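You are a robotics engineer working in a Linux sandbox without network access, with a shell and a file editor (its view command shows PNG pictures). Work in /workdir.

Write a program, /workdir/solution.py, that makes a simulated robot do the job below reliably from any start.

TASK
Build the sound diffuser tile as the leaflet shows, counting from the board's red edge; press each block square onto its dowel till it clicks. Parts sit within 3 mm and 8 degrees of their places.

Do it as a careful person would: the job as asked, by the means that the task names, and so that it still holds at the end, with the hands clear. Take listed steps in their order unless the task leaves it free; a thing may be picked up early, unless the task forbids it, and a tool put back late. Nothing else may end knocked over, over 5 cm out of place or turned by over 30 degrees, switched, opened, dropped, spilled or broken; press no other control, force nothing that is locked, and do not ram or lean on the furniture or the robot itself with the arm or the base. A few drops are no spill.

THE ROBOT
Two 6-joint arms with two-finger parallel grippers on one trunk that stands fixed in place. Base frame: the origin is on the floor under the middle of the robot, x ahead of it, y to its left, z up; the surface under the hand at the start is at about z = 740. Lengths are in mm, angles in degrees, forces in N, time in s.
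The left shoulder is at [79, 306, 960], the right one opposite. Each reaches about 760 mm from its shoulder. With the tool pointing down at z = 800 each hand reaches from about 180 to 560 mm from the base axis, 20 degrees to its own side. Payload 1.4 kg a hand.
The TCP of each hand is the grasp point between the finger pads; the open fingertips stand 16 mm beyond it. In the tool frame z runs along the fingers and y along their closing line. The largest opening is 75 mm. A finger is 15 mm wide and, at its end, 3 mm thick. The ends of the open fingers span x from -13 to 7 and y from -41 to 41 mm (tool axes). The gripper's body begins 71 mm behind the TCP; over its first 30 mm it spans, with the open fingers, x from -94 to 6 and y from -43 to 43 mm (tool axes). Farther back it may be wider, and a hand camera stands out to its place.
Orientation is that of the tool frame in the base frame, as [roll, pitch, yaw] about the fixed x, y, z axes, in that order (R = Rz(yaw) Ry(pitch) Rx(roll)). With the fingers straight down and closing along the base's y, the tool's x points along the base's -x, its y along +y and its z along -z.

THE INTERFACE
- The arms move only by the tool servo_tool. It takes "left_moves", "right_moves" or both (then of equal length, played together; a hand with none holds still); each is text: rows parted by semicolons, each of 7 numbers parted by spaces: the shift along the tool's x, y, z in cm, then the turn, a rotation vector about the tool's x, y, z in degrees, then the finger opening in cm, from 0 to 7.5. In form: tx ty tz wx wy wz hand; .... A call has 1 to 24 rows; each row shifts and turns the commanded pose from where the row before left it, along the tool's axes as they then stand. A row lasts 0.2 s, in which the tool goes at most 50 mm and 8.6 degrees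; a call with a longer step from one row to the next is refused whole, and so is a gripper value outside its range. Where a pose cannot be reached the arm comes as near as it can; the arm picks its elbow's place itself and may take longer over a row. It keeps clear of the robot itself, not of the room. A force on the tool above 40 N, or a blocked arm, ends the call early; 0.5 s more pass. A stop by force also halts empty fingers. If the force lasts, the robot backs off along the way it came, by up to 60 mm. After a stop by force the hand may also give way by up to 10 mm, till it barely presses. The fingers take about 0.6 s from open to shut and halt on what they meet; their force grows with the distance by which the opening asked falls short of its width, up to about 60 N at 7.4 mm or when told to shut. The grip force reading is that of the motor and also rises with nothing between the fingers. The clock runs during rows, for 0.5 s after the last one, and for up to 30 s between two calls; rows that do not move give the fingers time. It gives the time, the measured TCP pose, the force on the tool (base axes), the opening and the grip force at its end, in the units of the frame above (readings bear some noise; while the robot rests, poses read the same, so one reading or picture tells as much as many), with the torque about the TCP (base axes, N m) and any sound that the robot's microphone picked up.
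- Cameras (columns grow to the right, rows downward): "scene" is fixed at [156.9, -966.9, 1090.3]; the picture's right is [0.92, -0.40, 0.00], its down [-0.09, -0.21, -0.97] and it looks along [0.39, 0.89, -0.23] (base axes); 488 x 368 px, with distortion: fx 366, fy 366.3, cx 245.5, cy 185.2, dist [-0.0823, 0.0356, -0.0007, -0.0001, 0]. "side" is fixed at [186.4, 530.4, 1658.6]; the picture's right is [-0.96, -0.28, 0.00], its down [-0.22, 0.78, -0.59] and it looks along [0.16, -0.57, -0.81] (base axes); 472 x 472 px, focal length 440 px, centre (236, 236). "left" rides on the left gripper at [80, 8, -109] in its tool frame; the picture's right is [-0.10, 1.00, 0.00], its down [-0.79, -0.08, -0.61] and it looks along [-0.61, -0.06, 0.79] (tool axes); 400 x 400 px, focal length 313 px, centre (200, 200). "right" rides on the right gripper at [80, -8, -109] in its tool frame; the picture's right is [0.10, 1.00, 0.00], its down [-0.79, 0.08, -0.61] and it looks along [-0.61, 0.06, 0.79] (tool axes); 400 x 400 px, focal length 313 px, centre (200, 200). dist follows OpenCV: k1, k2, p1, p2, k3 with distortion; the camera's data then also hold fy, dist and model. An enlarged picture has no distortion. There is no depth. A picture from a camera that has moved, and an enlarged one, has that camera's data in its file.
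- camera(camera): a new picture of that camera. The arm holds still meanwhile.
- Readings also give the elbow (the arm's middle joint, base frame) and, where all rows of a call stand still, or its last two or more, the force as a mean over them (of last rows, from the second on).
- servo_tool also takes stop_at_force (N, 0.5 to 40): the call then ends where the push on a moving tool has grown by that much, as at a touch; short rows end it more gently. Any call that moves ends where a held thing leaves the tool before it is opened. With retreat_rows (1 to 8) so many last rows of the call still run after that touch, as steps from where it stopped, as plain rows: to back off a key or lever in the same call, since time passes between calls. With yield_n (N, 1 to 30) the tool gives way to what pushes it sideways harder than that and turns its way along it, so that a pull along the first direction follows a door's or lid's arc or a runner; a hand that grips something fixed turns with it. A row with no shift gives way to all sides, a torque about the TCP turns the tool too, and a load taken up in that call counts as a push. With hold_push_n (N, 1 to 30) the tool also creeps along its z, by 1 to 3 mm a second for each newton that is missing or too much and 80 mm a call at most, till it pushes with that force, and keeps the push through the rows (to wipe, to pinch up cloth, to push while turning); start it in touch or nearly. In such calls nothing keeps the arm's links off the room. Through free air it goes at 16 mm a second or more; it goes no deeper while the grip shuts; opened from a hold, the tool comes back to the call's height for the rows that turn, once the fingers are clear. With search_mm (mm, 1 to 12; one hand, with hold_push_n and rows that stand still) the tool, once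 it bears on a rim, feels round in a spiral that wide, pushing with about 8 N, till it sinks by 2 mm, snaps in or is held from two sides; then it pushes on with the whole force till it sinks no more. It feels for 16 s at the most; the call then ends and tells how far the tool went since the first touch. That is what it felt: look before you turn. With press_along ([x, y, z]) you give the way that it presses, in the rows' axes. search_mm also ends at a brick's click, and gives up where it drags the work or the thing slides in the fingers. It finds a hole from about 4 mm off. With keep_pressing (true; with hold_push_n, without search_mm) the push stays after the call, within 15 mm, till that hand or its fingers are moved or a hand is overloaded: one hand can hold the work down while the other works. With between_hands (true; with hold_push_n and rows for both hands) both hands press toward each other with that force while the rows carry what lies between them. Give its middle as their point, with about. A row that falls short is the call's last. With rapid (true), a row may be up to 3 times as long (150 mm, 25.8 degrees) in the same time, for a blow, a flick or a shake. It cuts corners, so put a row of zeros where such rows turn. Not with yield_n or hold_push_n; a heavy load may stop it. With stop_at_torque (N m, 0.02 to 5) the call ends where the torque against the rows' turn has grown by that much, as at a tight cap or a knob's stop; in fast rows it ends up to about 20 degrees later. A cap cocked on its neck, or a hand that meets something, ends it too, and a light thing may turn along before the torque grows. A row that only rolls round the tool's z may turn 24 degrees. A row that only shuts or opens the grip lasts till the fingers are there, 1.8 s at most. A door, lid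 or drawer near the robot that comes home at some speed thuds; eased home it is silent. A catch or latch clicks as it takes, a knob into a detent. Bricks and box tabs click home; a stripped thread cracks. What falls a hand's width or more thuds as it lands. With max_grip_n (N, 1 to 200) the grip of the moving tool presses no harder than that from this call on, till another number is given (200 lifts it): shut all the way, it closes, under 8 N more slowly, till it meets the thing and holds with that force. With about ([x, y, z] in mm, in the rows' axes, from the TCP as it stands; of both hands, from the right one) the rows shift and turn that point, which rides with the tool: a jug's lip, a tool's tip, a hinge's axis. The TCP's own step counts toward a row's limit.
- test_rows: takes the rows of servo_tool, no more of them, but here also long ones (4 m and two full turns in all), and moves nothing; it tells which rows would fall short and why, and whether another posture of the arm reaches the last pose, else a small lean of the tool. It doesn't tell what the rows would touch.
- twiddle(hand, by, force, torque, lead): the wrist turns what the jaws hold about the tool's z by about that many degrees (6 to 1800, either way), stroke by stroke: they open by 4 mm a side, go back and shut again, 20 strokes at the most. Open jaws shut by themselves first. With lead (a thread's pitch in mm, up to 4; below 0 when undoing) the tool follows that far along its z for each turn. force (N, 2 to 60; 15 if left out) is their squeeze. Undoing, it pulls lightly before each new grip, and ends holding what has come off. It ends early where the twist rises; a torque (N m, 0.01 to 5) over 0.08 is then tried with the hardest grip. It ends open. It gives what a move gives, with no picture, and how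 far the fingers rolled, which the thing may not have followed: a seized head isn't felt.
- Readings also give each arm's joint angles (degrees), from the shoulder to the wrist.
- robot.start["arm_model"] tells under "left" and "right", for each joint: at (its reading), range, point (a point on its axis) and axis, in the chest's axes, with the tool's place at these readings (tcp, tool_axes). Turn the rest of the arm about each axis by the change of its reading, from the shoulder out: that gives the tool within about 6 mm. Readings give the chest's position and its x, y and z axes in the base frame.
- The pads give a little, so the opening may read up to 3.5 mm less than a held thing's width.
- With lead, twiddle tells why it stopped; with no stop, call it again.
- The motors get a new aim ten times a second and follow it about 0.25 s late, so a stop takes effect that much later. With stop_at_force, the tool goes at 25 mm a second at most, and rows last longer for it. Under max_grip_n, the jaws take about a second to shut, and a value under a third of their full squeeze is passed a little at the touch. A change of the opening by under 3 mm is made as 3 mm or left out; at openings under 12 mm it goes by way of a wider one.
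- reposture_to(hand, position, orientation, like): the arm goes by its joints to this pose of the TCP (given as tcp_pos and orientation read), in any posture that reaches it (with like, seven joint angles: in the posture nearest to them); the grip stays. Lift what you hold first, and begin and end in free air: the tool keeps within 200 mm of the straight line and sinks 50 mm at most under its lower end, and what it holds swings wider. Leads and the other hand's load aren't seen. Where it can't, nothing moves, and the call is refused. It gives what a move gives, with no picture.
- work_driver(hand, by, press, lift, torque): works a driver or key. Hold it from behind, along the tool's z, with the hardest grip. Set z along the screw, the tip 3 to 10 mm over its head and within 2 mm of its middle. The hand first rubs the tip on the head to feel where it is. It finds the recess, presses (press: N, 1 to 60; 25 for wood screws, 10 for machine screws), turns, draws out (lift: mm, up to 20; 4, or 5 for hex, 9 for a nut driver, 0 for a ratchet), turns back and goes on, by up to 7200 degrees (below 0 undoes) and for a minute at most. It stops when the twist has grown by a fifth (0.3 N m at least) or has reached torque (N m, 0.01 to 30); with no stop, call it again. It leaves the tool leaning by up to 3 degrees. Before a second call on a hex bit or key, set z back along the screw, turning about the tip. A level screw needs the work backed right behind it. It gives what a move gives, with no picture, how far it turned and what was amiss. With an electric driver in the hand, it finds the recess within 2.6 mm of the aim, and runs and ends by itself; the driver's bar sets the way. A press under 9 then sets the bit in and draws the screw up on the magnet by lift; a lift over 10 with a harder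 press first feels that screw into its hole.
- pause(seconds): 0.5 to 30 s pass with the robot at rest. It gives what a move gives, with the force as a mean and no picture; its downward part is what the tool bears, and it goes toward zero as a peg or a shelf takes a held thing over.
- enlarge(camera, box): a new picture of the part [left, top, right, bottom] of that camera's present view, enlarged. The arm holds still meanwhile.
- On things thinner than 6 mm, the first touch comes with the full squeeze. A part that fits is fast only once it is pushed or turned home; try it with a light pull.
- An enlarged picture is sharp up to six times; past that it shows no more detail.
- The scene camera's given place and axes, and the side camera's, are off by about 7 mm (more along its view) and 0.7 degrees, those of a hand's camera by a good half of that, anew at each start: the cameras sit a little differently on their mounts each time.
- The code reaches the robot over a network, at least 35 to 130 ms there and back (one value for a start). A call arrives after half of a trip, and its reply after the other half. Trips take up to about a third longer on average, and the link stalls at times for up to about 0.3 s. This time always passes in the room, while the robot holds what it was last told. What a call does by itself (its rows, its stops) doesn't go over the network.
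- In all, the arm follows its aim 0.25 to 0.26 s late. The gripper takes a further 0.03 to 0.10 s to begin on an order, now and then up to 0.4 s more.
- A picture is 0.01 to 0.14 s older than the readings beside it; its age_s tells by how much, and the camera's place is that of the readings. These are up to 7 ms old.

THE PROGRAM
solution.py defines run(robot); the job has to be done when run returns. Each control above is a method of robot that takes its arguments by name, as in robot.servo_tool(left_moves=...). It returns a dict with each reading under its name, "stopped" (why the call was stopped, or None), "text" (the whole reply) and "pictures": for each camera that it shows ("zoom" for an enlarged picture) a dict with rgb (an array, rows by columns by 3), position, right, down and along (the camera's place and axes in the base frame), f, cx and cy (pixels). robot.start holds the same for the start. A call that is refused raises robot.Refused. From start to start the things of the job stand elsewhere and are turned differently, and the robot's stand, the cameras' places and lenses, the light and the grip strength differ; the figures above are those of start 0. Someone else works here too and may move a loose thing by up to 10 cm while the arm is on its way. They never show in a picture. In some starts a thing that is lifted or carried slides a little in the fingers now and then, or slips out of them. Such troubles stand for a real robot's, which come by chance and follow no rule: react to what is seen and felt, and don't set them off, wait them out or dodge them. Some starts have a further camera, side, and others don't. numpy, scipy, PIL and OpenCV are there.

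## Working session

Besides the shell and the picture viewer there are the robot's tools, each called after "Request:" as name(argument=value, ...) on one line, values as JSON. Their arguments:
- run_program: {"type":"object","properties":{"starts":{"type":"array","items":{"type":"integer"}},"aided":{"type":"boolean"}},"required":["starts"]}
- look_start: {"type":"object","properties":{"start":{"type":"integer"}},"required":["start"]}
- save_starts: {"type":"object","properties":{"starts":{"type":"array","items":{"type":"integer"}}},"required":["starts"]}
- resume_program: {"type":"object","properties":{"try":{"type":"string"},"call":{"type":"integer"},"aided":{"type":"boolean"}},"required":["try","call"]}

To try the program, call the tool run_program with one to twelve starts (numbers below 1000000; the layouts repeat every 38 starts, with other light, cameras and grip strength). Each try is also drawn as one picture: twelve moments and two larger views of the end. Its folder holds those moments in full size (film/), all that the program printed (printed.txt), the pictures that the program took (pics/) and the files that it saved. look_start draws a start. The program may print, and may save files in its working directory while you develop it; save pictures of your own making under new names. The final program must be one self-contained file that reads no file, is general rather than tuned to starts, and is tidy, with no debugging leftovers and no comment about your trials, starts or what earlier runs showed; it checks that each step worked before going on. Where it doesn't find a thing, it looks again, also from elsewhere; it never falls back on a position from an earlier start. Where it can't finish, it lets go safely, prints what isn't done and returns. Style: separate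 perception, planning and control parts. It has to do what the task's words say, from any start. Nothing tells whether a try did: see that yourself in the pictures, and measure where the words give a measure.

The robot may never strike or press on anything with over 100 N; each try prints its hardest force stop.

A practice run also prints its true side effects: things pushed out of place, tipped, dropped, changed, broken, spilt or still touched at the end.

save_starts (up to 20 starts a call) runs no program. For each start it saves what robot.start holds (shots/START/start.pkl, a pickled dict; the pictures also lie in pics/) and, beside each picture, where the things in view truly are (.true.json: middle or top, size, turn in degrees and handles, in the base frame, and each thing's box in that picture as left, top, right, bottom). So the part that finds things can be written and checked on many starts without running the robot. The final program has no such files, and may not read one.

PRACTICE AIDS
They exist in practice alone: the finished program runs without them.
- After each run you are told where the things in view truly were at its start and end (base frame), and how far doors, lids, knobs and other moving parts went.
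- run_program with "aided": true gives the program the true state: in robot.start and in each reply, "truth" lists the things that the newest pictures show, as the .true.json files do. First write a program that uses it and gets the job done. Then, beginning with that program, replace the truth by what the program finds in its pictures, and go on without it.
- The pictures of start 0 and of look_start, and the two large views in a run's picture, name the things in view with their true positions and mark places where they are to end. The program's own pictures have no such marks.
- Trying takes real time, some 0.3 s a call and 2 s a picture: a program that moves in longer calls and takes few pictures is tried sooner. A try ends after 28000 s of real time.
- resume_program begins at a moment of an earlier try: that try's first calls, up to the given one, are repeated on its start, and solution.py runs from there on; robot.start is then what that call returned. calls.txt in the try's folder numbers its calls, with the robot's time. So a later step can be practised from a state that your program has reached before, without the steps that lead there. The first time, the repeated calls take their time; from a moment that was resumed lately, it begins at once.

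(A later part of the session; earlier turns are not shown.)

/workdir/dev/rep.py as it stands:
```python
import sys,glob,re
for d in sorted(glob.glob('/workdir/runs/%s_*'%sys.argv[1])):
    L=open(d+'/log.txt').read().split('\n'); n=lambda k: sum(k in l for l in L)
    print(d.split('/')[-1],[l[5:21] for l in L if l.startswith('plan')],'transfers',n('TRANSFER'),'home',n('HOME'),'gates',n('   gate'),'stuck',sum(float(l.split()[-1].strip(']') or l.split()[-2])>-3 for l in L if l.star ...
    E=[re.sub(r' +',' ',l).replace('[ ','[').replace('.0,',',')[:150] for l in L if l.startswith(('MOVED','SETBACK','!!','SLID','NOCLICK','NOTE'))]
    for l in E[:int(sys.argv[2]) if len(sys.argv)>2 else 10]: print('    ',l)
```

Request:
run_program(starts=[38,61,39,41,46,48,51,53], aided=true)

```text
start 38: the program ran to its end; ended at 640 s after 335 calls; force stops 1, the hardest at 40 N; side effects: df beige is still touched; picture: runs/021_start38/film.png
truly, at the start (base frame, mm): dowel board middle [497.0, -151.0, 756.0], turned -87.0 degrees; purple block middle [517.0, 137.0, 780.0], turned 21.0 degrees; beige block middle [607.0, 126.0, 755.0], turned -48.0 degrees; grey block middle [385.0, -440.0, 792.0], turned 100.0 degrees; orange block middle [763.0, -428.0, 767.0], turned -39.0 degrees; beige block middle [367.0, -326.0, 755.0], turned -92.0 degrees; grey block middle [355.0, 53.0, 792.0], turned 56.0 degrees; orange block middle [348.0, -54.0, 767.0], turned 100.0 degrees; purple block middle [453.0, -378.0, 780.0], turned -151.0 degrees; orange block middle [432.0, 34.0, 767.0], turned -122.0 degrees; purple block middle [586.0, 30.0, 780.0], turned 105.0 degrees; beige block middle [353.0, -192.0, 755.0], turned 79.0 degrees; grey block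 middle [575.0, -377.0, 792.0], turned -7.0 degrees; orange block middle [495.0, -297.0, 767.0], turned -114.0 degrees; beige block middle [432.0, -296.0, 755.0], turned 102.0 degrees; grey block middle [520.0, 44.0, 792.0], turned 172.0 degrees
truly, at the end (base frame, mm): dowel board middle [378.0, -179.0, 755.0], turned -89.0 degrees; purple block middle [517.0, 137.0, 780.0], turned 21.0 degrees; beige block middle [607.0, 126.0, 755.0], turned -48.0 degrees; grey block middle [385.0, -440.0, 792.0], turned 100.0 degrees; orange block middle [763.0, -428.0, 767.0], turned -39.0 degrees; beige block middle [397.0, -119.0, 774.0], turned 91.0 degrees; grey block middle [355.0, 53.0, 792.0], turned 56.0 degrees; orange block middle [348.0, -54.0, 767.0], turned 100.0 degrees; purple block middle [453.0, -378.0, 780.0], turned -151.0 degrees; orange block middle [432.0, 34.0, 767.0], turned -122.0 degrees; purple block middle [586.0, 30.0, 780.0], turned 105.0 degrees; beige block middle [437.0, -158.0, 775.0], turned 1.0 degrees; grey block middle [575.0, -377.0, 792.0], turned -7.0 degrees; orange block middle [503.0, -298.0, 767.0], turned -118.0 degrees; beige block middle [358.0, -239.0, 774.0], turned -180.0 degrees; grey block middle [520.0, 44.0, 792.0], turned 172.0 degrees
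Not finished: the held beige block can't be put down. Without a block, counting from the red edge: row 1 column 1, row 1 column 3, row 1 column 4, row 2 column 2, row 2 column 3, row 2 column 4, row 3 column 1, row 3 column 3, row 3 column 4, row 4 column 1, row 4 column 2, row 4 column 3, row 4 column 4.
While withdrawing: the right hand doesn't come to its aim.
While withdrawing: the right hand doesn't come to its aim.
While withdrawing: the right hand doesn't come to its aim.

start 61: the program ran to its end; ended at 1566 s after 849 calls; force stops 1, the hardest at 40 N; side effects: df board on the floor; df purple on the floor; df grey on the floor; df orange on the floor; df beige on the floor; df orange on the floor; picture: runs/021_start61/film.png
truly, at the start (base frame, mm): dowel board middle [524.0, -5.0, 756.0], turned -86.0 degrees; purple block middle [365.0, 255.0, 780.0], turned 94.0 degrees; beige block middle [425.0, 228.0, 755.0], turned -98.0 degrees; grey block middle [368.0, -319.0, 792.0], turned -159.0 degrees; orange block middle [762.0, -205.0, 767.0], turned -13.0 degrees; beige block middle [449.0, 145.0, 755.0], turned -92.0 degrees; grey block middle [583.0, 260.0, 792.0], turned -26.0 degrees; orange block middle [441.0, 297.0, 767.0], turned 74.0 degrees; purple block middle [366.0, -91.0, 780.0], turned -104.0 degrees; orange block middle [380.0, 83.0, 767.0], turned 173.0 degrees; purple block middle [719.0, 307.0, 780.0], turned 148.0 degrees; beige block middle [446.0, -200.0, 755.0], turned 51.0 degrees; grey block middle [543.0, -219.0, 792.0], turned 110.0 degrees; orange block middle [643.0, -223.0, 767.0], turned -19.0 degrees; beige block middle [553.0, 176.0, 755.0], turned 37.0 degrees; grey block middle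 [376.0, 156.0, 792.0], turned -3.0 degrees
truly, at the end (base frame, mm): dowel board middle [441.0, -185.0, 16.0], turned 132.0 degrees; purple block middle [437.0, -270.0, 60.0], turned -48.0 degrees; beige block middle [214.0, 15.0, 65.0], turned -22.0 degrees; grey block middle [383.0, -211.0, 73.0], turned 43.0 degrees; orange block middle [499.0, -160.0, 48.0], turned -47.0 degrees; beige block middle [416.0, -127.0, 35.0], turned 41.0 degrees; grey block middle [430.0, 282.0, 792.0], turned -50.0 degrees; orange block middle [496.0, -216.0, 48.0], turned -48.0 degrees; purple block middle [386.0, -154.0, 60.0], turned 43.0 degrees; orange block middle [357.0, -181.0, 48.0], turned -48.0 degrees; purple block middle [443.0, -157.0, 60.0], turned -138.0 degrees; beige block middle [472.0, -130.0, 35.0], turned 43.0 degrees; grey block middle [375.0, -309.0, 792.0], turned 129.0 degrees; orange block middle [413.0, -184.0, 48.0], turned -139.0 degrees; beige block middle [410.0, -240.0, 35.0], turned -139.0 degrees; grey block middle [375.0, 149.0, 792.0], turned -141.0 degrees
Not finished: too many steps went wrong. Without a block, counting from the red edge: row 2 column 2, row 4 column 1, row 4 column 4.

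start 39: the program ran to its end; ended at 1358 s after 780 calls; force stops 0; side effects: df grey is still touched; picture: runs/021_start39/film.png
truly, at the start (base frame, mm): dowel board middle [372.0, -85.0, 756.0], turned -89.0 degrees; purple block middle [390.0, 205.0, 780.0], turned 153.0 degrees; beige block middle [223.0, -190.0, 755.0], turned 51.0 degrees; grey block middle [304.0, -280.0, 792.0], turned -87.0 degrees; orange block middle [603.0, -356.0, 767.0], turned -127.0 degrees; beige block middle [422.0, -248.0, 755.0], turned -129.0 degrees; grey block middle [369.0, 125.0, 792.0], turned 155.0 degrees; orange block middle [303.0, 61.0, 767.0], turned -20.0 degrees; purple block middle [415.0, -323.0, 780.0], turned 20.0 degrees; orange block middle [219.0, -14.0, 767.0], turned -50.0 degrees; purple block middle [432.0, 69.0, 780.0], turned -13.0 degrees; beige block middle [212.0, -308.0, 755.0], turned 85.0 degrees; grey block middle [442.0, -414.0, 792.0], turned 116.0 degrees; orange block middle [351.0, -360.0, 767.0], turned 164.0 degrees; beige block middle [490.0, 184.0, 755.0], turned 49.0 degrees; grey block middle [225.0, 161.0, 792.0], turned -30.0 degrees
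truly, at the end (base frame, mm): dowel board middle [296.0, -74.0, 756.0], turned -91.0 degrees; purple block middle [358.0, -15.0, 800.0], turned -92.0 degrees; beige block middle [318.0, -14.0, 775.0], turned 88.0 degrees; grey block middle [179.0, -20.0, 793.0], turned 90.0 degrees; orange block middle [237.0, -52.0, 788.0], turned -91.0 degrees; beige block middle [357.0, -55.0, 775.0], turned -91.0 degrees; grey block middle [369.0, 125.0, 792.0], turned 155.0 degrees; orange block middle [355.0, -135.0, 788.0], turned -90.0 degrees; purple block middle [315.0, -134.0, 800.0], turned -2.0 degrees; orange block middle [316.0, -94.0, 788.0], turned 179.0 degrees; purple block middle [480.0, 185.0, 780.0], turned 170.0 degrees; beige block middle [236.0, -92.0, 775.0], turned -92.0 degrees; grey block middle [219.0, -195.0, 792.0], turned 91.0 degrees; orange block middle [278.0, -13.0, 788.0], turned -91.0 degrees; beige block middle [275.0, -133.0, 775.0], turned -2.0 degrees; grey block middle [225.0, 161.0, 792.0], turned -30.0 degrees
Not finished: too many steps went wrong. Without a block, counting from the red edge: row 1 column 3, row 2 column 2, row 3 column 3, row 4 column 1, row 4 column 4.

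start 41: the program ran to its end; ended at 1064 s after 493 calls; force stops 0; side effects: none; picture: runs/021_start41/film.png
truly, at the start (base frame, mm): dowel board middle [393.0, -93.0, 756.0], turned -85.0 degrees; purple block middle [295.0, 64.0, 780.0], turned 39.0 degrees; beige block middle [524.0, 205.0, 755.0], turned 131.0 degrees; grey block middle [654.0, -381.0, 792.0], turned -168.0 degrees; orange block middle [379.0, -253.0, 767.0], turned -125.0 degrees; beige block middle [477.0, -248.0, 755.0], turned 135.0 degrees; grey block middle [460.0, 78.0, 792.0], turned -7.0 degrees; purple block middle [266.0, -253.0, 780.0], turned -52.0 degrees; orange block middle [395.0, 56.0, 767.0], turned -109.0 degrees; purple block middle [351.0, 133.0, 780.0], turned 64.0 degrees; beige block middle [239.0, -130.0, 755.0], turned 91.0 degrees; grey block middle [470.0, -314.0, 792.0], turned 170.0 degrees; orange block middle [343.0, -341.0, 767.0], turned -135.0 degrees; beige block middle [243.0, -10.0, 755.0], turned -82.0 degrees; grey block middle [413.0, 232.0, 792.0], turned 45.0 degrees; grey tub middle [337.0, 440.0, 740.0], turned -90.0 degrees
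truly, at the end (base frame, mm): dowel board middle [361.0, -65.0, 756.0], turned -85.0 degrees; purple block middle [295.0, 64.0, 780.0], turned 39.0 degrees; beige block middle [303.0, -90.0, 775.0], turned 95.0 degrees; grey block middle [654.0, -381.0, 792.0], turned -168.0 degrees; orange block middle [379.0, -253.0, 767.0], turned -125.0 degrees; beige block middle [563.0, -360.0, 755.0], turned 11.0 degrees; grey block middle [460.0, 78.0, 792.0], turned -7.0 degrees; purple block middle [266.0, -253.0, 780.0], turned -52.0 degrees; orange block middle [392.0, 62.0, 767.0], turned -106.0 degrees; purple block middle [351.0, 133.0, 780.0], turned 64.0 degrees; beige block middle [494.0, -12.0, 755.0], turned -179.0 degrees; grey block middle [470.0, -314.0, 792.0], turned 170.0 degrees; orange block middle [343.0, -341.0, 767.0], turned -135.0 degrees; beige block middle [236.0, -9.0, 755.0], turned -85.0 degrees; grey block middle [413.0, 232.0, 792.0], turned 45.0 degrees; folded teal t-shirt middle [190.0, -583.0, 771.0], turned -89.0 degrees
Not finished: too many steps went wrong. Without a block, counting from the red edge: row 1 column 1, row 1 column 2, row 1 column 3, row 1 column 4, row 2 column 1, row 2 column 2, row 2 column 3, row 2 column 4, row 3 column 1, row 3 column 2, row 3 column 3, row 3 column 4, row 4 column 1, row 4 column 2, row 4 column 4.

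start 46: the program ran to its end; ended at 465 s after 242 calls; force stops 1, the hardest at 40 N; side effects: df beige is still touched; picture: runs/021_start46/film.png
truly, at the start (base frame, mm): dowel board middle [472.0, -113.0, 756.0], turned -86.0 degrees; purple block middle [567.0, 182.0, 780.0], turned -85.0 degrees; beige block middle [338.0, 231.0, 755.0], turned -131.0 degrees; grey block middle [353.0, -361.0, 792.0], turned -46.0 degrees; orange block middle [314.0, -291.0, 767.0], turned 70.0 degrees; beige block middle [311.0, -167.0, 755.0], turned -36.0 degrees; grey block middle [438.0, 213.0, 792.0], turned -151.0 degrees; orange block middle [313.0, 155.0, 767.0], turned 55.0 degrees; purple block middle [510.0, -307.0, 780.0], turned 80.0 degrees; orange block middle [653.0, 183.0, 767.0], turned -13.0 degrees; purple block middle [423.0, 51.0, 780.0], turned -61.0 degrees; beige block middle [379.0, 118.0, 755.0], turned -77.0 degrees; grey block middle [676.0, -364.0, 792.0], turned 109.0 degrees; orange block middle [446.0, -303.0, 767.0], turned 8.0 degrees; beige block middle [519.0, 113.0, 755.0], turned -59.0 degrees; grey block middle [328.0, -83.0, 792.0], turned -82.0 degrees
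truly, at the end (base frame, mm): dowel board middle [310.0, 78.0, 784.0], turned -55.0 degrees; purple block middle [567.0, 182.0, 780.0], turned -85.0 degrees; beige block middle [338.0, 231.0, 755.0], turned -131.0 degrees; grey block middle [353.0, -361.0, 792.0], turned -46.0 degrees; orange block middle [314.0, -291.0, 767.0], turned 70.0 degrees; beige block middle [325.0, 29.0, 802.0], turned -148.0 degrees; grey block middle [438.0, 213.0, 792.0], turned -151.0 degrees; orange block middle [288.0, 192.0, 767.0], turned 44.0 degrees; purple block middle [510.0, -307.0, 780.0], turned 80.0 degrees; orange block middle [653.0, 183.0, 767.0], turned -13.0 degrees; purple block middle [422.0, 138.0, 759.0], turned 133.0 degrees; beige block middle [351.0, 124.0, 808.0], turned -55.0 degrees; grey block middle [676.0, -364.0, 792.0], turned 109.0 degrees; orange block middle [446.0, -303.0, 767.0], turned 8.0 degrees; beige block middle [519.0, 113.0, 755.0], turned -59.0 degrees; grey block middle [166.0, -62.0, 65.0], turned -5.0 degrees
Not finished: the held beige block can't be put down. Without a block, counting from the red edge: row 1 column 1, row 1 column 3, row 1 column 4, row 2 column 1, row 2 column 2, row 2 column 3, row 2 column 4, row 3 column 1, row 3 column 3, row 3 column 4, row 4 column 1, row 4 column 2, row 4 column 3, row 4 column 4.
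While withdrawing: the left hand doesn't come to its aim.
While withdrawing: the left hand doesn't come to its aim.
While withdrawing: the left hand doesn't come to its aim.

start 48: the program ran to its end; ended at 1397 s after 779 calls; force stops 1, the hardest at 40 N; side effects: df grey is still touched; picture: runs/021_start48/film.png
truly, at the start (base frame, mm): dowel board middle [465.0, -40.0, 756.0], turned -90.0 degrees; purple block middle [405.0, 193.0, 780.0], turned 99.0 degrees; beige block middle [427.0, 255.0, 755.0], turned -25.0 degrees; grey block middle [458.0, -316.0, 792.0], turned -124.0 degrees; orange block middle [317.0, -300.0, 767.0], turned -40.0 degrees; beige block middle [522.0, -229.0, 755.0], turned 24.0 degrees; grey block middle [330.0, 263.0, 792.0], turned -136.0 degrees; orange block middle [338.0, 179.0, 767.0], turned -50.0 degrees; purple block middle [545.0, -303.0, 780.0], turned -144.0 degrees; orange block middle [314.0, -137.0, 767.0], turned -43.0 degrees; purple block middle [320.0, -3.0, 780.0], turned 25.0 degrees; beige block middle [387.0, -306.0, 755.0], turned -4.0 degrees; grey block middle [408.0, -226.0, 792.0], turned -6.0 degrees; orange block middle [346.0, -228.0, 767.0], turned -112.0 degrees; beige block middle [408.0, 123.0, 755.0], turned 18.0 degrees; grey block middle [533.0, 192.0, 792.0], turned 142.0 degrees
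truly, at the end (base frame, mm): dowel board middle [235.0, 25.0, 738.0], turned -156.0 degrees; purple block middle [277.0, -9.0, 816.0], turned 24.0 degrees; beige block middle [279.0, 28.0, 787.0], turned 107.0 degrees; grey block middle [335.0, 112.0, 792.0], turned -60.0 degrees; orange block middle [208.0, 0.0, 759.0], turned 24.0 degrees; beige block middle [171.0, 23.0, 721.0], turned -156.0 degrees; grey block middle [330.0, 251.0, 792.0], turned -180.0 degrees; orange block middle [260.0, 66.0, 790.0], turned -72.0 degrees; purple block middle [190.0, 37.0, 762.0], turned 108.0 degrees; orange block middle [189.0, -52.0, 746.0], turned -72.0 degrees; purple block middle [170.0, -15.0, 749.0], turned 24.0 degrees; beige block middle [259.0, -23.0, 775.0], turned -73.0 degrees; grey block middle [207.0, -38.0, 787.0], turned -71.0 degrees; orange block middle [216.0, 89.0, 763.0], turned -72.0 degrees; beige block middle [191.0, 74.0, 733.0], turned 24.0 degrees; grey block middle [324.0, -297.0, 792.0], turned 90.0 degrees
Not finished: too many steps went wrong. Without a block, counting from the red edge: row 2 column 2, row 4 column 1, row 4 column 4.

start 51: the program ran to its end; ended at 995 s after 506 calls; force stops 1, the hardest at 40 N; side effects: none; picture: runs/021_start51/film.png
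truly, at the start (base frame, mm): dowel board middle [404.0, -48.0, 756.0], turned -94.0 degrees; purple block middle [283.0, 264.0, 780.0], turned -32.0 degrees; beige block middle [349.0, 190.0, 755.0], turned -14.0 degrees; grey block middle [253.0, -48.0, 792.0], turned -67.0 degrees; orange block middle [271.0, -340.0, 767.0], turned 20.0 degrees; beige block middle [448.0, -266.0, 755.0], turned 115.0 degrees; grey block middle [609.0, 248.0, 792.0], turned -76.0 degrees; orange block middle [268.0, 171.0, 767.0], turned -96.0 degrees; purple block middle [294.0, -209.0, 780.0], turned -140.0 degrees; orange block middle [243.0, 67.0, 767.0], turned 102.0 degrees; purple block middle [486.0, 152.0, 780.0], turned 124.0 degrees; beige block middle [486.0, -339.0, 755.0], turned -15.0 degrees; grey block middle [617.0, -264.0, 792.0], turned 106.0 degrees; orange block middle [333.0, -281.0, 767.0], turned -86.0 degrees; beige block middle [468.0, 248.0, 755.0], turned 14.0 degrees; grey block middle [337.0, 124.0, 792.0], turned 78.0 degrees
truly, at the end (base frame, mm): dowel board middle [404.0, -48.0, 756.0], turned -94.0 degrees; purple block middle [283.0, 264.0, 780.0], turned -32.0 degrees; beige block middle [380.0, -106.0, 775.0], turned -94.0 degrees; grey block middle [253.0, -48.0, 792.0], turned -67.0 degrees; orange block middle [271.0, -340.0, 767.0], turned 20.0 degrees; beige block middle [466.0, -32.0, 775.0], turned 176.0 degrees; grey block middle [609.0, 248.0, 792.0], turned -76.0 degrees; orange block middle [268.0, 171.0, 767.0], turned -96.0 degrees; purple block middle [294.0, -209.0, 780.0], turned -140.0 degrees; orange block middle [243.0, 67.0, 767.0], turned 102.0 degrees; purple block middle [486.0, 152.0, 780.0], turned 124.0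 degrees; beige block middle [428.0, 11.0, 775.0], turned 86.0 degrees; grey block middle [617.0, -264.0, 792.0], turned 106.0 degrees; orange block middle [333.0, -281.0, 767.0], turned -86.0 degrees; beige block middle [343.0, -63.0, 775.0], turned -95.0 degrees; grey block middle [337.0, 124.0, 792.0], turned 78.0 degrees
Not finished: no beige block can be brought to the board. Without a block, counting from the red edge: row 1 column 1, row 1 column 3, row 1 column 4, row 2 column 2, row 2 column 3, row 2 column 4, row 3 column 1, row 3 column 3, row 4 column 1, row 4 column 2, row 4 column 3, row 4 column 4.

start 53: the program ran to its end; ended at 1393 s after 801 calls; force stops 0; side effects: df grey is still touched; df grey does not stay where it was left; picture: runs/021_start53/film.png
truly, at the start (base frame, mm): dowel board middle [465.0, -140.0, 756.0], turned -90.0 degrees; purple block middle [608.0, 127.0, 780.0], turned 16.0 degrees; beige block middle [355.0, 18.0, 755.0], turned 96.0 degrees; grey block middle [321.0, -158.0, 792.0], turned -17.0 degrees; orange block middle [405.0, -429.0, 767.0], turned 144.0 degrees; beige block middle [313.0, -278.0, 755.0], turned -1.0 degrees; grey block middle [525.0, 106.0, 792.0], turned -106.0 degrees; orange block middle [457.0, 129.0, 767.0], turned -31.0 degrees; purple block middle [355.0, -356.0, 780.0], turned -163.0 degrees; orange block middle [321.0, 85.0, 767.0], turned -61.0 degrees; purple block middle [317.0, 184.0, 780.0], turned 72.0 degrees; beige block middle [437.0, -322.0, 755.0], turned -112.0 degrees; grey block middle [634.0, -429.0, 792.0], turned 11.0 degrees; orange block middle [547.0, -389.0, 767.0], turned -167.0 degrees; beige block middle [528.0, 27.0,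 755.0], turned -36.0 degrees; grey block middle [454.0, 37.0, 792.0], turned -151.0 degrees
truly, at the end (base frame, mm): dowel board middle [262.0, 41.0, 754.0], turned 175.0 degrees; purple block middle [234.0, 63.0, 792.0], turned 85.0 degrees; beige block middle [272.0, -20.0, 776.0], turned -5.0 degrees; grey block middle [320.0, -290.0, 792.0], turned 0.0 degrees; orange block middle [233.0, 23.0, 779.0], turned 86.0 degrees; beige block middle [201.0, 67.0, 759.0], turned -94.0 degrees; grey block middle [321.0, -94.0, 792.0], turned -50.0 degrees; orange block middle [279.0, 99.0, 790.0], turned 174.0 degrees; purple block middle [305.0, -24.0, 809.0], turned 86.0 degrees; orange block middle [191.0, -13.0, 770.0], turned -94.0 degrees; purple block middle [192.0, 27.0, 783.0], turned -5.0 degrees; beige block middle [314.0, 16.0, 785.0], turned 175.0 degrees; grey block middle [318.0, 33.0, 871.0], turned 24.0 degrees; orange block middle [314.0, 56.0, 798.0], turned 85.0 degrees; beige block middle [243.0, 103.0, 769.0], turned -95.0 degrees; grey block middle [224.0, -17.0, 803.0], turned 174.0 degrees
Not finished: too many steps went wrong. Without a block, counting from the red edge: row 2 column 2, row 4 column 1, row 4 column 4.
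While withdrawing: the right hand doesn't come to its aim.
While withdrawing: the right hand doesn't come to its aim.
While withdrawing: the right hand doesn't come to its aim.
```

```bash
cd /workdir && python3 dev/rep.py 021 14
```

```text
021_start38 ['pbgobgopo-pbgobg'] transfers 4 home 2 gates 1 stuck 0 thread 3 0 press 3 doubt 9
     !! 124 228.5 stopped in row 2 (right hand): the force on the tool passed its limit at 40 N (the readings are from after the stop); the commanded pose 
     SETBACK 228.5 124 the right arm was stopped in row 2 (right hand): the force on the tool passed its limit at 40 N (the readings are from after the sto
     NOTE hole beige block 1 0.92 0.98 141
     NOTE hole beige block 1 0.89 0.97 121
     MOVED 196 408.5 dowel board [495, -159, 843.0] -87.0 3
     MOVED 196 408.5 beige block [512, -97, 859.0] 93.0 3
     MOVED 196 408.5 beige block [554, -135, 860.0] 3.0 3
     MOVED 197 410.5 dowel board [355, -184, 859.0] -89.0 3
     MOVED 197 410.5 beige block [374, -123, 875.0] 91.0 3
     MOVED 197 410.5 beige block [415, -162, 877.0] 2.0 3
     MOVED 199 412.3 dowel board [373, -189, 857.0] -89.0 3
     MOVED 199 412.3 beige block [392, -127, 873.0] 91.0 3
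     MOVED 199 412.3 beige block [433, -166, 875.0] 2.0 3
     MOVED 200 416.4 dowel board [384, -191, 779.0] -89.0 18
021_start39 ['pbgobgopo-pbgobg'] transfers 19 home 10 gates 27 stuck 0 thread 22 5 press 26 doubt 58
     SLID 45 156 [-2.7 0.3 0.1] [0.2 0.4 -0.6]
     SETBACK 569.5 303 the orange block didn't click
     SETBACK 615.3 334 the orange block didn't click
     SETBACK 657.6 363 the orange block didn't click
     SETBACK 700.3 392 the orange block didn't click
     MOVED 423 761.1 orange block [546, -341, 767.0] -129.0 0
     SETBACK 761.1 424 the orange block isn't under the fingers
     SETBACK 774.0 432 the orange block isn't where it was
     NOTE hole orange block 1 0.6 0.99 121
     NOTE hole orange block 1 0.59 1.01 120
     NOTE hole orange block 1 0.6 0.99 104
     NOTE hole orange block 1 0.58 0.98 80
     !! 617 1100.9 None ["left hand out of reach, approached as far as the arm can: row 3 (row 3: the arm would meet the robot's body; short by 9.0 mm and 
     SETBACK 1100.9 617 the left arm fell short of its aim
021_start41 ['pbgobgopobpbgobg'] transfers 9 home 1 gates 0 stuck 0 thread 10 0 press 23 doubt 124
     MOVED 6 10.5 folded teal t-shirt [190, -583, 771.0] -89.0 0
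     MOVED 22 37.9 diffuser leaflet [630, -109, 873.0] -93.0 0
     MOVED 56 90.8 orange block [275, 173, 767.0] -132.0 0
     SETBACK 272.7 117 the beige block isn't where it was
     NOTE hole beige block 1 0.65 1.0 202
     NOTE hole beige block 1 0.86 1.04 148
     NOTE hole beige block 1 0.82 1.04 150
     SETBACK 342.4 139 the beige block isn't where it was
     SETBACK 400.0 156 the beige block isn't where it was
     NOTE hole beige block 1 0.8 0.99 111
     NOTE hole beige block 1 0.85 1.01 190
     NOTE hole beige block 1 0.83 0.97 118
     SETBACK 512.9 204 the beige block isn't where it was
     NOTE hole beige block 1 0.71 1.01 138
021_start46 ['pbgobgopo-pbgobg'] transfers 3 home 1 gates 1 stuck 0 thread 2 0 press 2 doubt 35
     !! 103 196.2 stopped in row 2 (right hand): the force on the tool passed its limit at 40 N (the readings are from after the stop); the commanded pose 
     SETBACK 196.2 103 the right arm was stopped in row 2 (right hand): the force on the tool passed its limit at 40 N (the readings are from after the sto
     NOTE hole beige block 1 0.59 0.99 156
     MOVED 150 297.9 dowel board [458, -92, 825.0] -85.0 8
     MOVED 150 297.9 beige block [517, -68, 842.0] -85.0 8
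     MOVED 151 300.6 dowel board [278, 62, 835.0] -57.0 30
     MOVED 151 300.6 purple block [400, 97, 759.0] 107.0 90
     MOVED 151 300.6 beige block [325, 100, 863.0] -57.0 30
     MOVED 151 300.6 grey block [166, -62, 65.0] -5.0 90
     !! 151 300.6 None ['heard: thud, thud']
     MOVED 153 303.4 dowel board [309, 0, 831.0] -58.0 9
     MOVED 153 303.4 beige block [351, 46, 852.0] -58.0 9
     MOVED 154 307.4 dowel board [336, -33, 756.0] -60.0 1
     MOVED 154 307.4 beige block [377, 14, 776.0] -60.0 1
021_start48 ['pbgobgopo-pbgobg'] transfers 17 home 12 gates 22 stuck 0 thread 14 0 press 17 doubt 139
     SLID 56 205 [-0.1 -0.5 -0.2] [-4.6 -0.2 -0.2]
     SETBACK 400.9 205 the orange block didn't click
     !! 483 902.0 stopped in row 2 (left hand): the force on the tool passed its limit at 40 N (the readings are from after the stop); the commanded pose i
     SETBACK 902.0 483 the left arm was stopped in row 2 (left hand): the force on the tool passed its limit at 40 N (the readings are from after the stop)
     NOTE hole grey block 1 0.5 1.0 64
     NOTE hole grey block 1 0.5 1.0 55
     MOVED 506 977.0 dowel board [441, -22, 845.0] -91.0 7
     MOVED 506 977.0 purple block [505, 34, 889.0] 89.0 7
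     MOVED 506 977.0 beige block [422, -83, 861.0] -91.0 7
     MOVED 506 977.0 orange block [424, 35, 883.0] 0.0 7
     MOVED 506 977.0 purple block [425, -45, 889.0] 180.0 7
     MOVED 506 977.0 orange block [503, -84, 866.0] 0.0 7
     MOVED 506 977.0 purple block [464, -85, 882.0] 89.0 7
     MOVED 506 977.0 orange block [384, -4, 883.0] 0.0 7
021_start51 ['pbgobgopo-pbgobg'] transfers 7 home 3 gates 1 stuck 0 thread 9 5 press 4 doubt 6
     MOVED 121 224.5 beige block [419, 225, 755.0] 29.0 0
     SETBACK 224.5 122 the beige block isn't under the fingers
     SETBACK 238.6 130 the beige block isn't where it was
     NOTE hole beige block 1 0.86 1.01 157
     NOTE hole beige block 1 0.82 1.04 143
     !! 176 322.0 stopped in row 2 (left hand): the force on the tool passed its limit at 40 N (the readings are from after the stop); the commanded pose i
     SETBACK 322.0 176 the left arm was stopped in row 2 (left hand): the force on the tool passed its limit at 40 N (the readings are from after the stop)
     NOTE settle 6 [-1.2 -3. 9.9]
     SETBACK 515.0 264 the left hand doesn't come to its aim
     NOTE settle 6 [0.6 -2.2 10.1]
     SETBACK 539.0 280 the left hand doesn't come to its aim
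     NOTE settle 6 [0.3 -2. 9.9]
     SETBACK 562.7 296 the left hand doesn't come to its aim
     NOTE settle 6 [0.1 -0.2 9.4]
021_start53 ['pbgobgopo-pbgobg'] transfers 17 home 12 gates 27 stuck 1 thread 21 10 press 15 doubt 91
     MOVED 231 426.2 dowel board [458, -141, 756.0] -91.0 0
     MOVED 231 426.2 beige block [518, -122, 775.0] 89.0 0
     MOVED 231 426.2 beige block [437, -201, 775.0] 0.0 0
     MOVED 231 426.2 beige block [479, -82, 775.0] -91.0 0
     MOVED 231 426.2 beige block [398, -161, 775.0] -1.0 0
     NOTE settle 6 [-4.8 0.6 -1.2]
     SETBACK 440.9 240 the right hand doesn't come to its aim
     MOVED 263 480.1 dowel board [455, -143, 756.0] -91.0 0
     MOVED 263 480.1 beige block [515, -124, 775.0] 89.0 0
     MOVED 263 480.1 orange block [514, -204, 788.0] -1.0 0
     SLID 66 276 [0.3 0.6 -3.3] [0.8 -1.1 0.4]
     SLID 86 378 [-0.7 -0.9 -1.2] [-2.4 1.3 -0.5]
     MOVED 486 881.8 grey block [320, -162, 900.0] -18.0 2
     MOVED 487 886.3 grey block [466, -261, 894.0] 88.0 1
021_start61 ['pbgobgopo-pbgobg'] transfers 24 home 12 gates 20 stuck 0 thread 15 2 press 13 doubt 112
     !! 71 131.8 stopped in row 9 (left hand): the arm was blocked; the commanded pose is now the measured one ['stopped in row 9 (left hand): the arm was 
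     MOVED 113 209.8 beige block [513, -151, 755.0] 46.0 0
     SETBACK 209.8 114 the beige block isn't under the fingers
     SETBACK 294.1 159 the beige block isn't where it was
     NOTE hole beige block 1 0.65 1.0 118
     NOTE hole beige block 1 0.64 1.01 66
     !! 245 454.4 stopped in row 9 (right hand): the arm was blocked; the commanded pose is now the measured one ['stopped in row 9 (right hand): the arm w
     SLID 71 288 [15.9 -1.4 5.4] [-0.4 -2.1 -3.7]
     MOVED 360 678.7 dowel board [520, -6, 756.0] -85.0 0
     SLID 96 466 [0.3 3.2 0.8] [-0.3 -1.1 0.2]
     SLID 98 477 [-0.3 0.1 -2.8] [0.5 0.6 -0.4]
     SLID 103 517 [1.9 0.6 -2.5] [1.1 -0.8 -1.2]
     !! 552 1038.4 stopped in row 10 (right hand): the arm was blocked; the commanded pose is now the measured one ['stopped in row 10 (right hand): the ar
     !! 602 1127.2 stopped in row 9 (left hand): the arm was blocked; the commanded pose is now the measured one ['stopped in row 9 (left hand): the arm wa
```

```bash
cd /workdir && for r in 38:124 46:103 48:483 51:176; do s=${r%:*}; n=${r#*:}; echo "== $s"; grep -n -B9 "^!! $n " runs/021_start$s/log.txt | cut -c1-420; done; sed -n '120,126p' runs/021_start38/calls.txt | cut -c1-700
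```

```text
== 38
59-   HOME
60-TRANSFER 192.2 104 beige block [ 428.5 -294.3] right [11.8 15. ] (2, 3) [92.7 15. ]
61-   settle 0 [ 1.2  0.2 -1. ]
62-   settle 0 [ 1.5  0.3 -0.3]
63-   destination tile 268 0.82
64-   sight [ 1.3  0.4 15.9] tile 324 0.82
65-   settle 2 [ 0.5  0.6 -0.4]
66-   thread 4.0 [-2.   0.8  0. ]
67-   pressed 21.0 3 [-0.6, 0.0, 20.8] [-0.4 -0.1  0.9]
68:!! 124 228.5 stopped in row 2 (right hand): the force on the tool passed its limit at 40 N (the readings are from after the stop); the commanded pose is now the measured one ['stopped in row 2 (right hand): the force on the tool passed its limit at 40 N (the readings are from after the stop); the commanded pose is now the measured one']
== 46
48-   settle 0 [-0.2 -1.3  0.4]
49-   destination tile 329 0.95
50-   sight [ 1.4  1.5 37.5] tile 244 0.92
51-   settle 1 [ 0.1 -1.1  0.4]
52-   gate [-2.2  0.  30. ] [-2.1 -1.9 -9.6]
53-   sight [-1.1  0.6 17.9] tile 261 0.94
54-   settle 0 [-1.1  0.6 -0.1]
55-   thread 4.0 [-1.1  0.1 -0.5]
56-   pressed 21.0 2 [-0.3, 1.2, 19.3] [-0.3 -0.2  0.2]
57:!! 103 196.2 stopped in row 2 (right hand): the force on the tool passed its limit at 40 N (the readings are from after the stop); the commanded pose is now the measured one ['stopped in row 2 (right hand): the force on the tool passed its limit at 40 N (the readings are from after the stop); the commanded pose is now the measured one']
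== 48
240-   settle 2 [-1.4  0.7  0.3]
241-   gate [-2.2  1.2 55. ] [ -4.1   0.5 -13.3]
242-   sight [-6.4  0.4 34.1] tile 178 0.97
243-   settle 2 [-0.9  0.6  0.5]
244-   gate [ 1.2 -2.2 30. ] [-3.2  1.7 -9.6]
245-   sight [-3.9  0.8 16.4] tile 183 0.93
246-   settle 3 [ 0.6  1.7 -0.6]
247-   thread 4.0 [-2.1  0.4  1.1]
248-   pressed 21.0 5 [0.1, -0.7, 20.5] [-0.6  1.6  0.8]
249:!! 483 902.0 stopped in row 2 (left hand): the force on the tool passed its limit at 40 N (the readings are from after the stop); the commanded pose is now the measured one ['stopped in row 2 (left hand): the force on the tool passed its limit at 40 N (the readings are from after the stop); the commanded pose is now the measured one']
== 51
84-   thread 10.0 [-3.6  2.1  8.9]
85-   sight [-0.9  2.  16.8] tile 242 0.94
86-   settle 2 [0.9 0.2 1.5]
87-   thread 4.0 [-1.4  2.3  9.7]
88-   thread 10.0 [-2.1  2.3  8.3]
89-   sight [-0.3 -0.5 17.9] tile 221 0.93
90-   settle 2 [-0.9  0.4 -0.7]
91-   thread 4.0 [-0.3 -1.2  0.4]
92-   pressed 21.0 1 [1.9, -1.6, 20.2] [ 0.  -0.3  0.3]
93:!! 176 322.0 stopped in row 2 (left hand): the force on the tool passed its limit at 40 N (the readings are from after the stop); the commanded pose is now the measured one ['stopped in row 2 (left hand): the force on the tool passed its limit at 40 N (the readings are from after the stop); the commanded pose is now the measured one']
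120 220.5 s servo_tool
121 223.7 s servo_tool
122 226.2 s servo_tool
123 227.6 s servo_tool
124 228.5 s servo_tool
125 229.3 s servo_tool
126 230.1 s reposture_to
```

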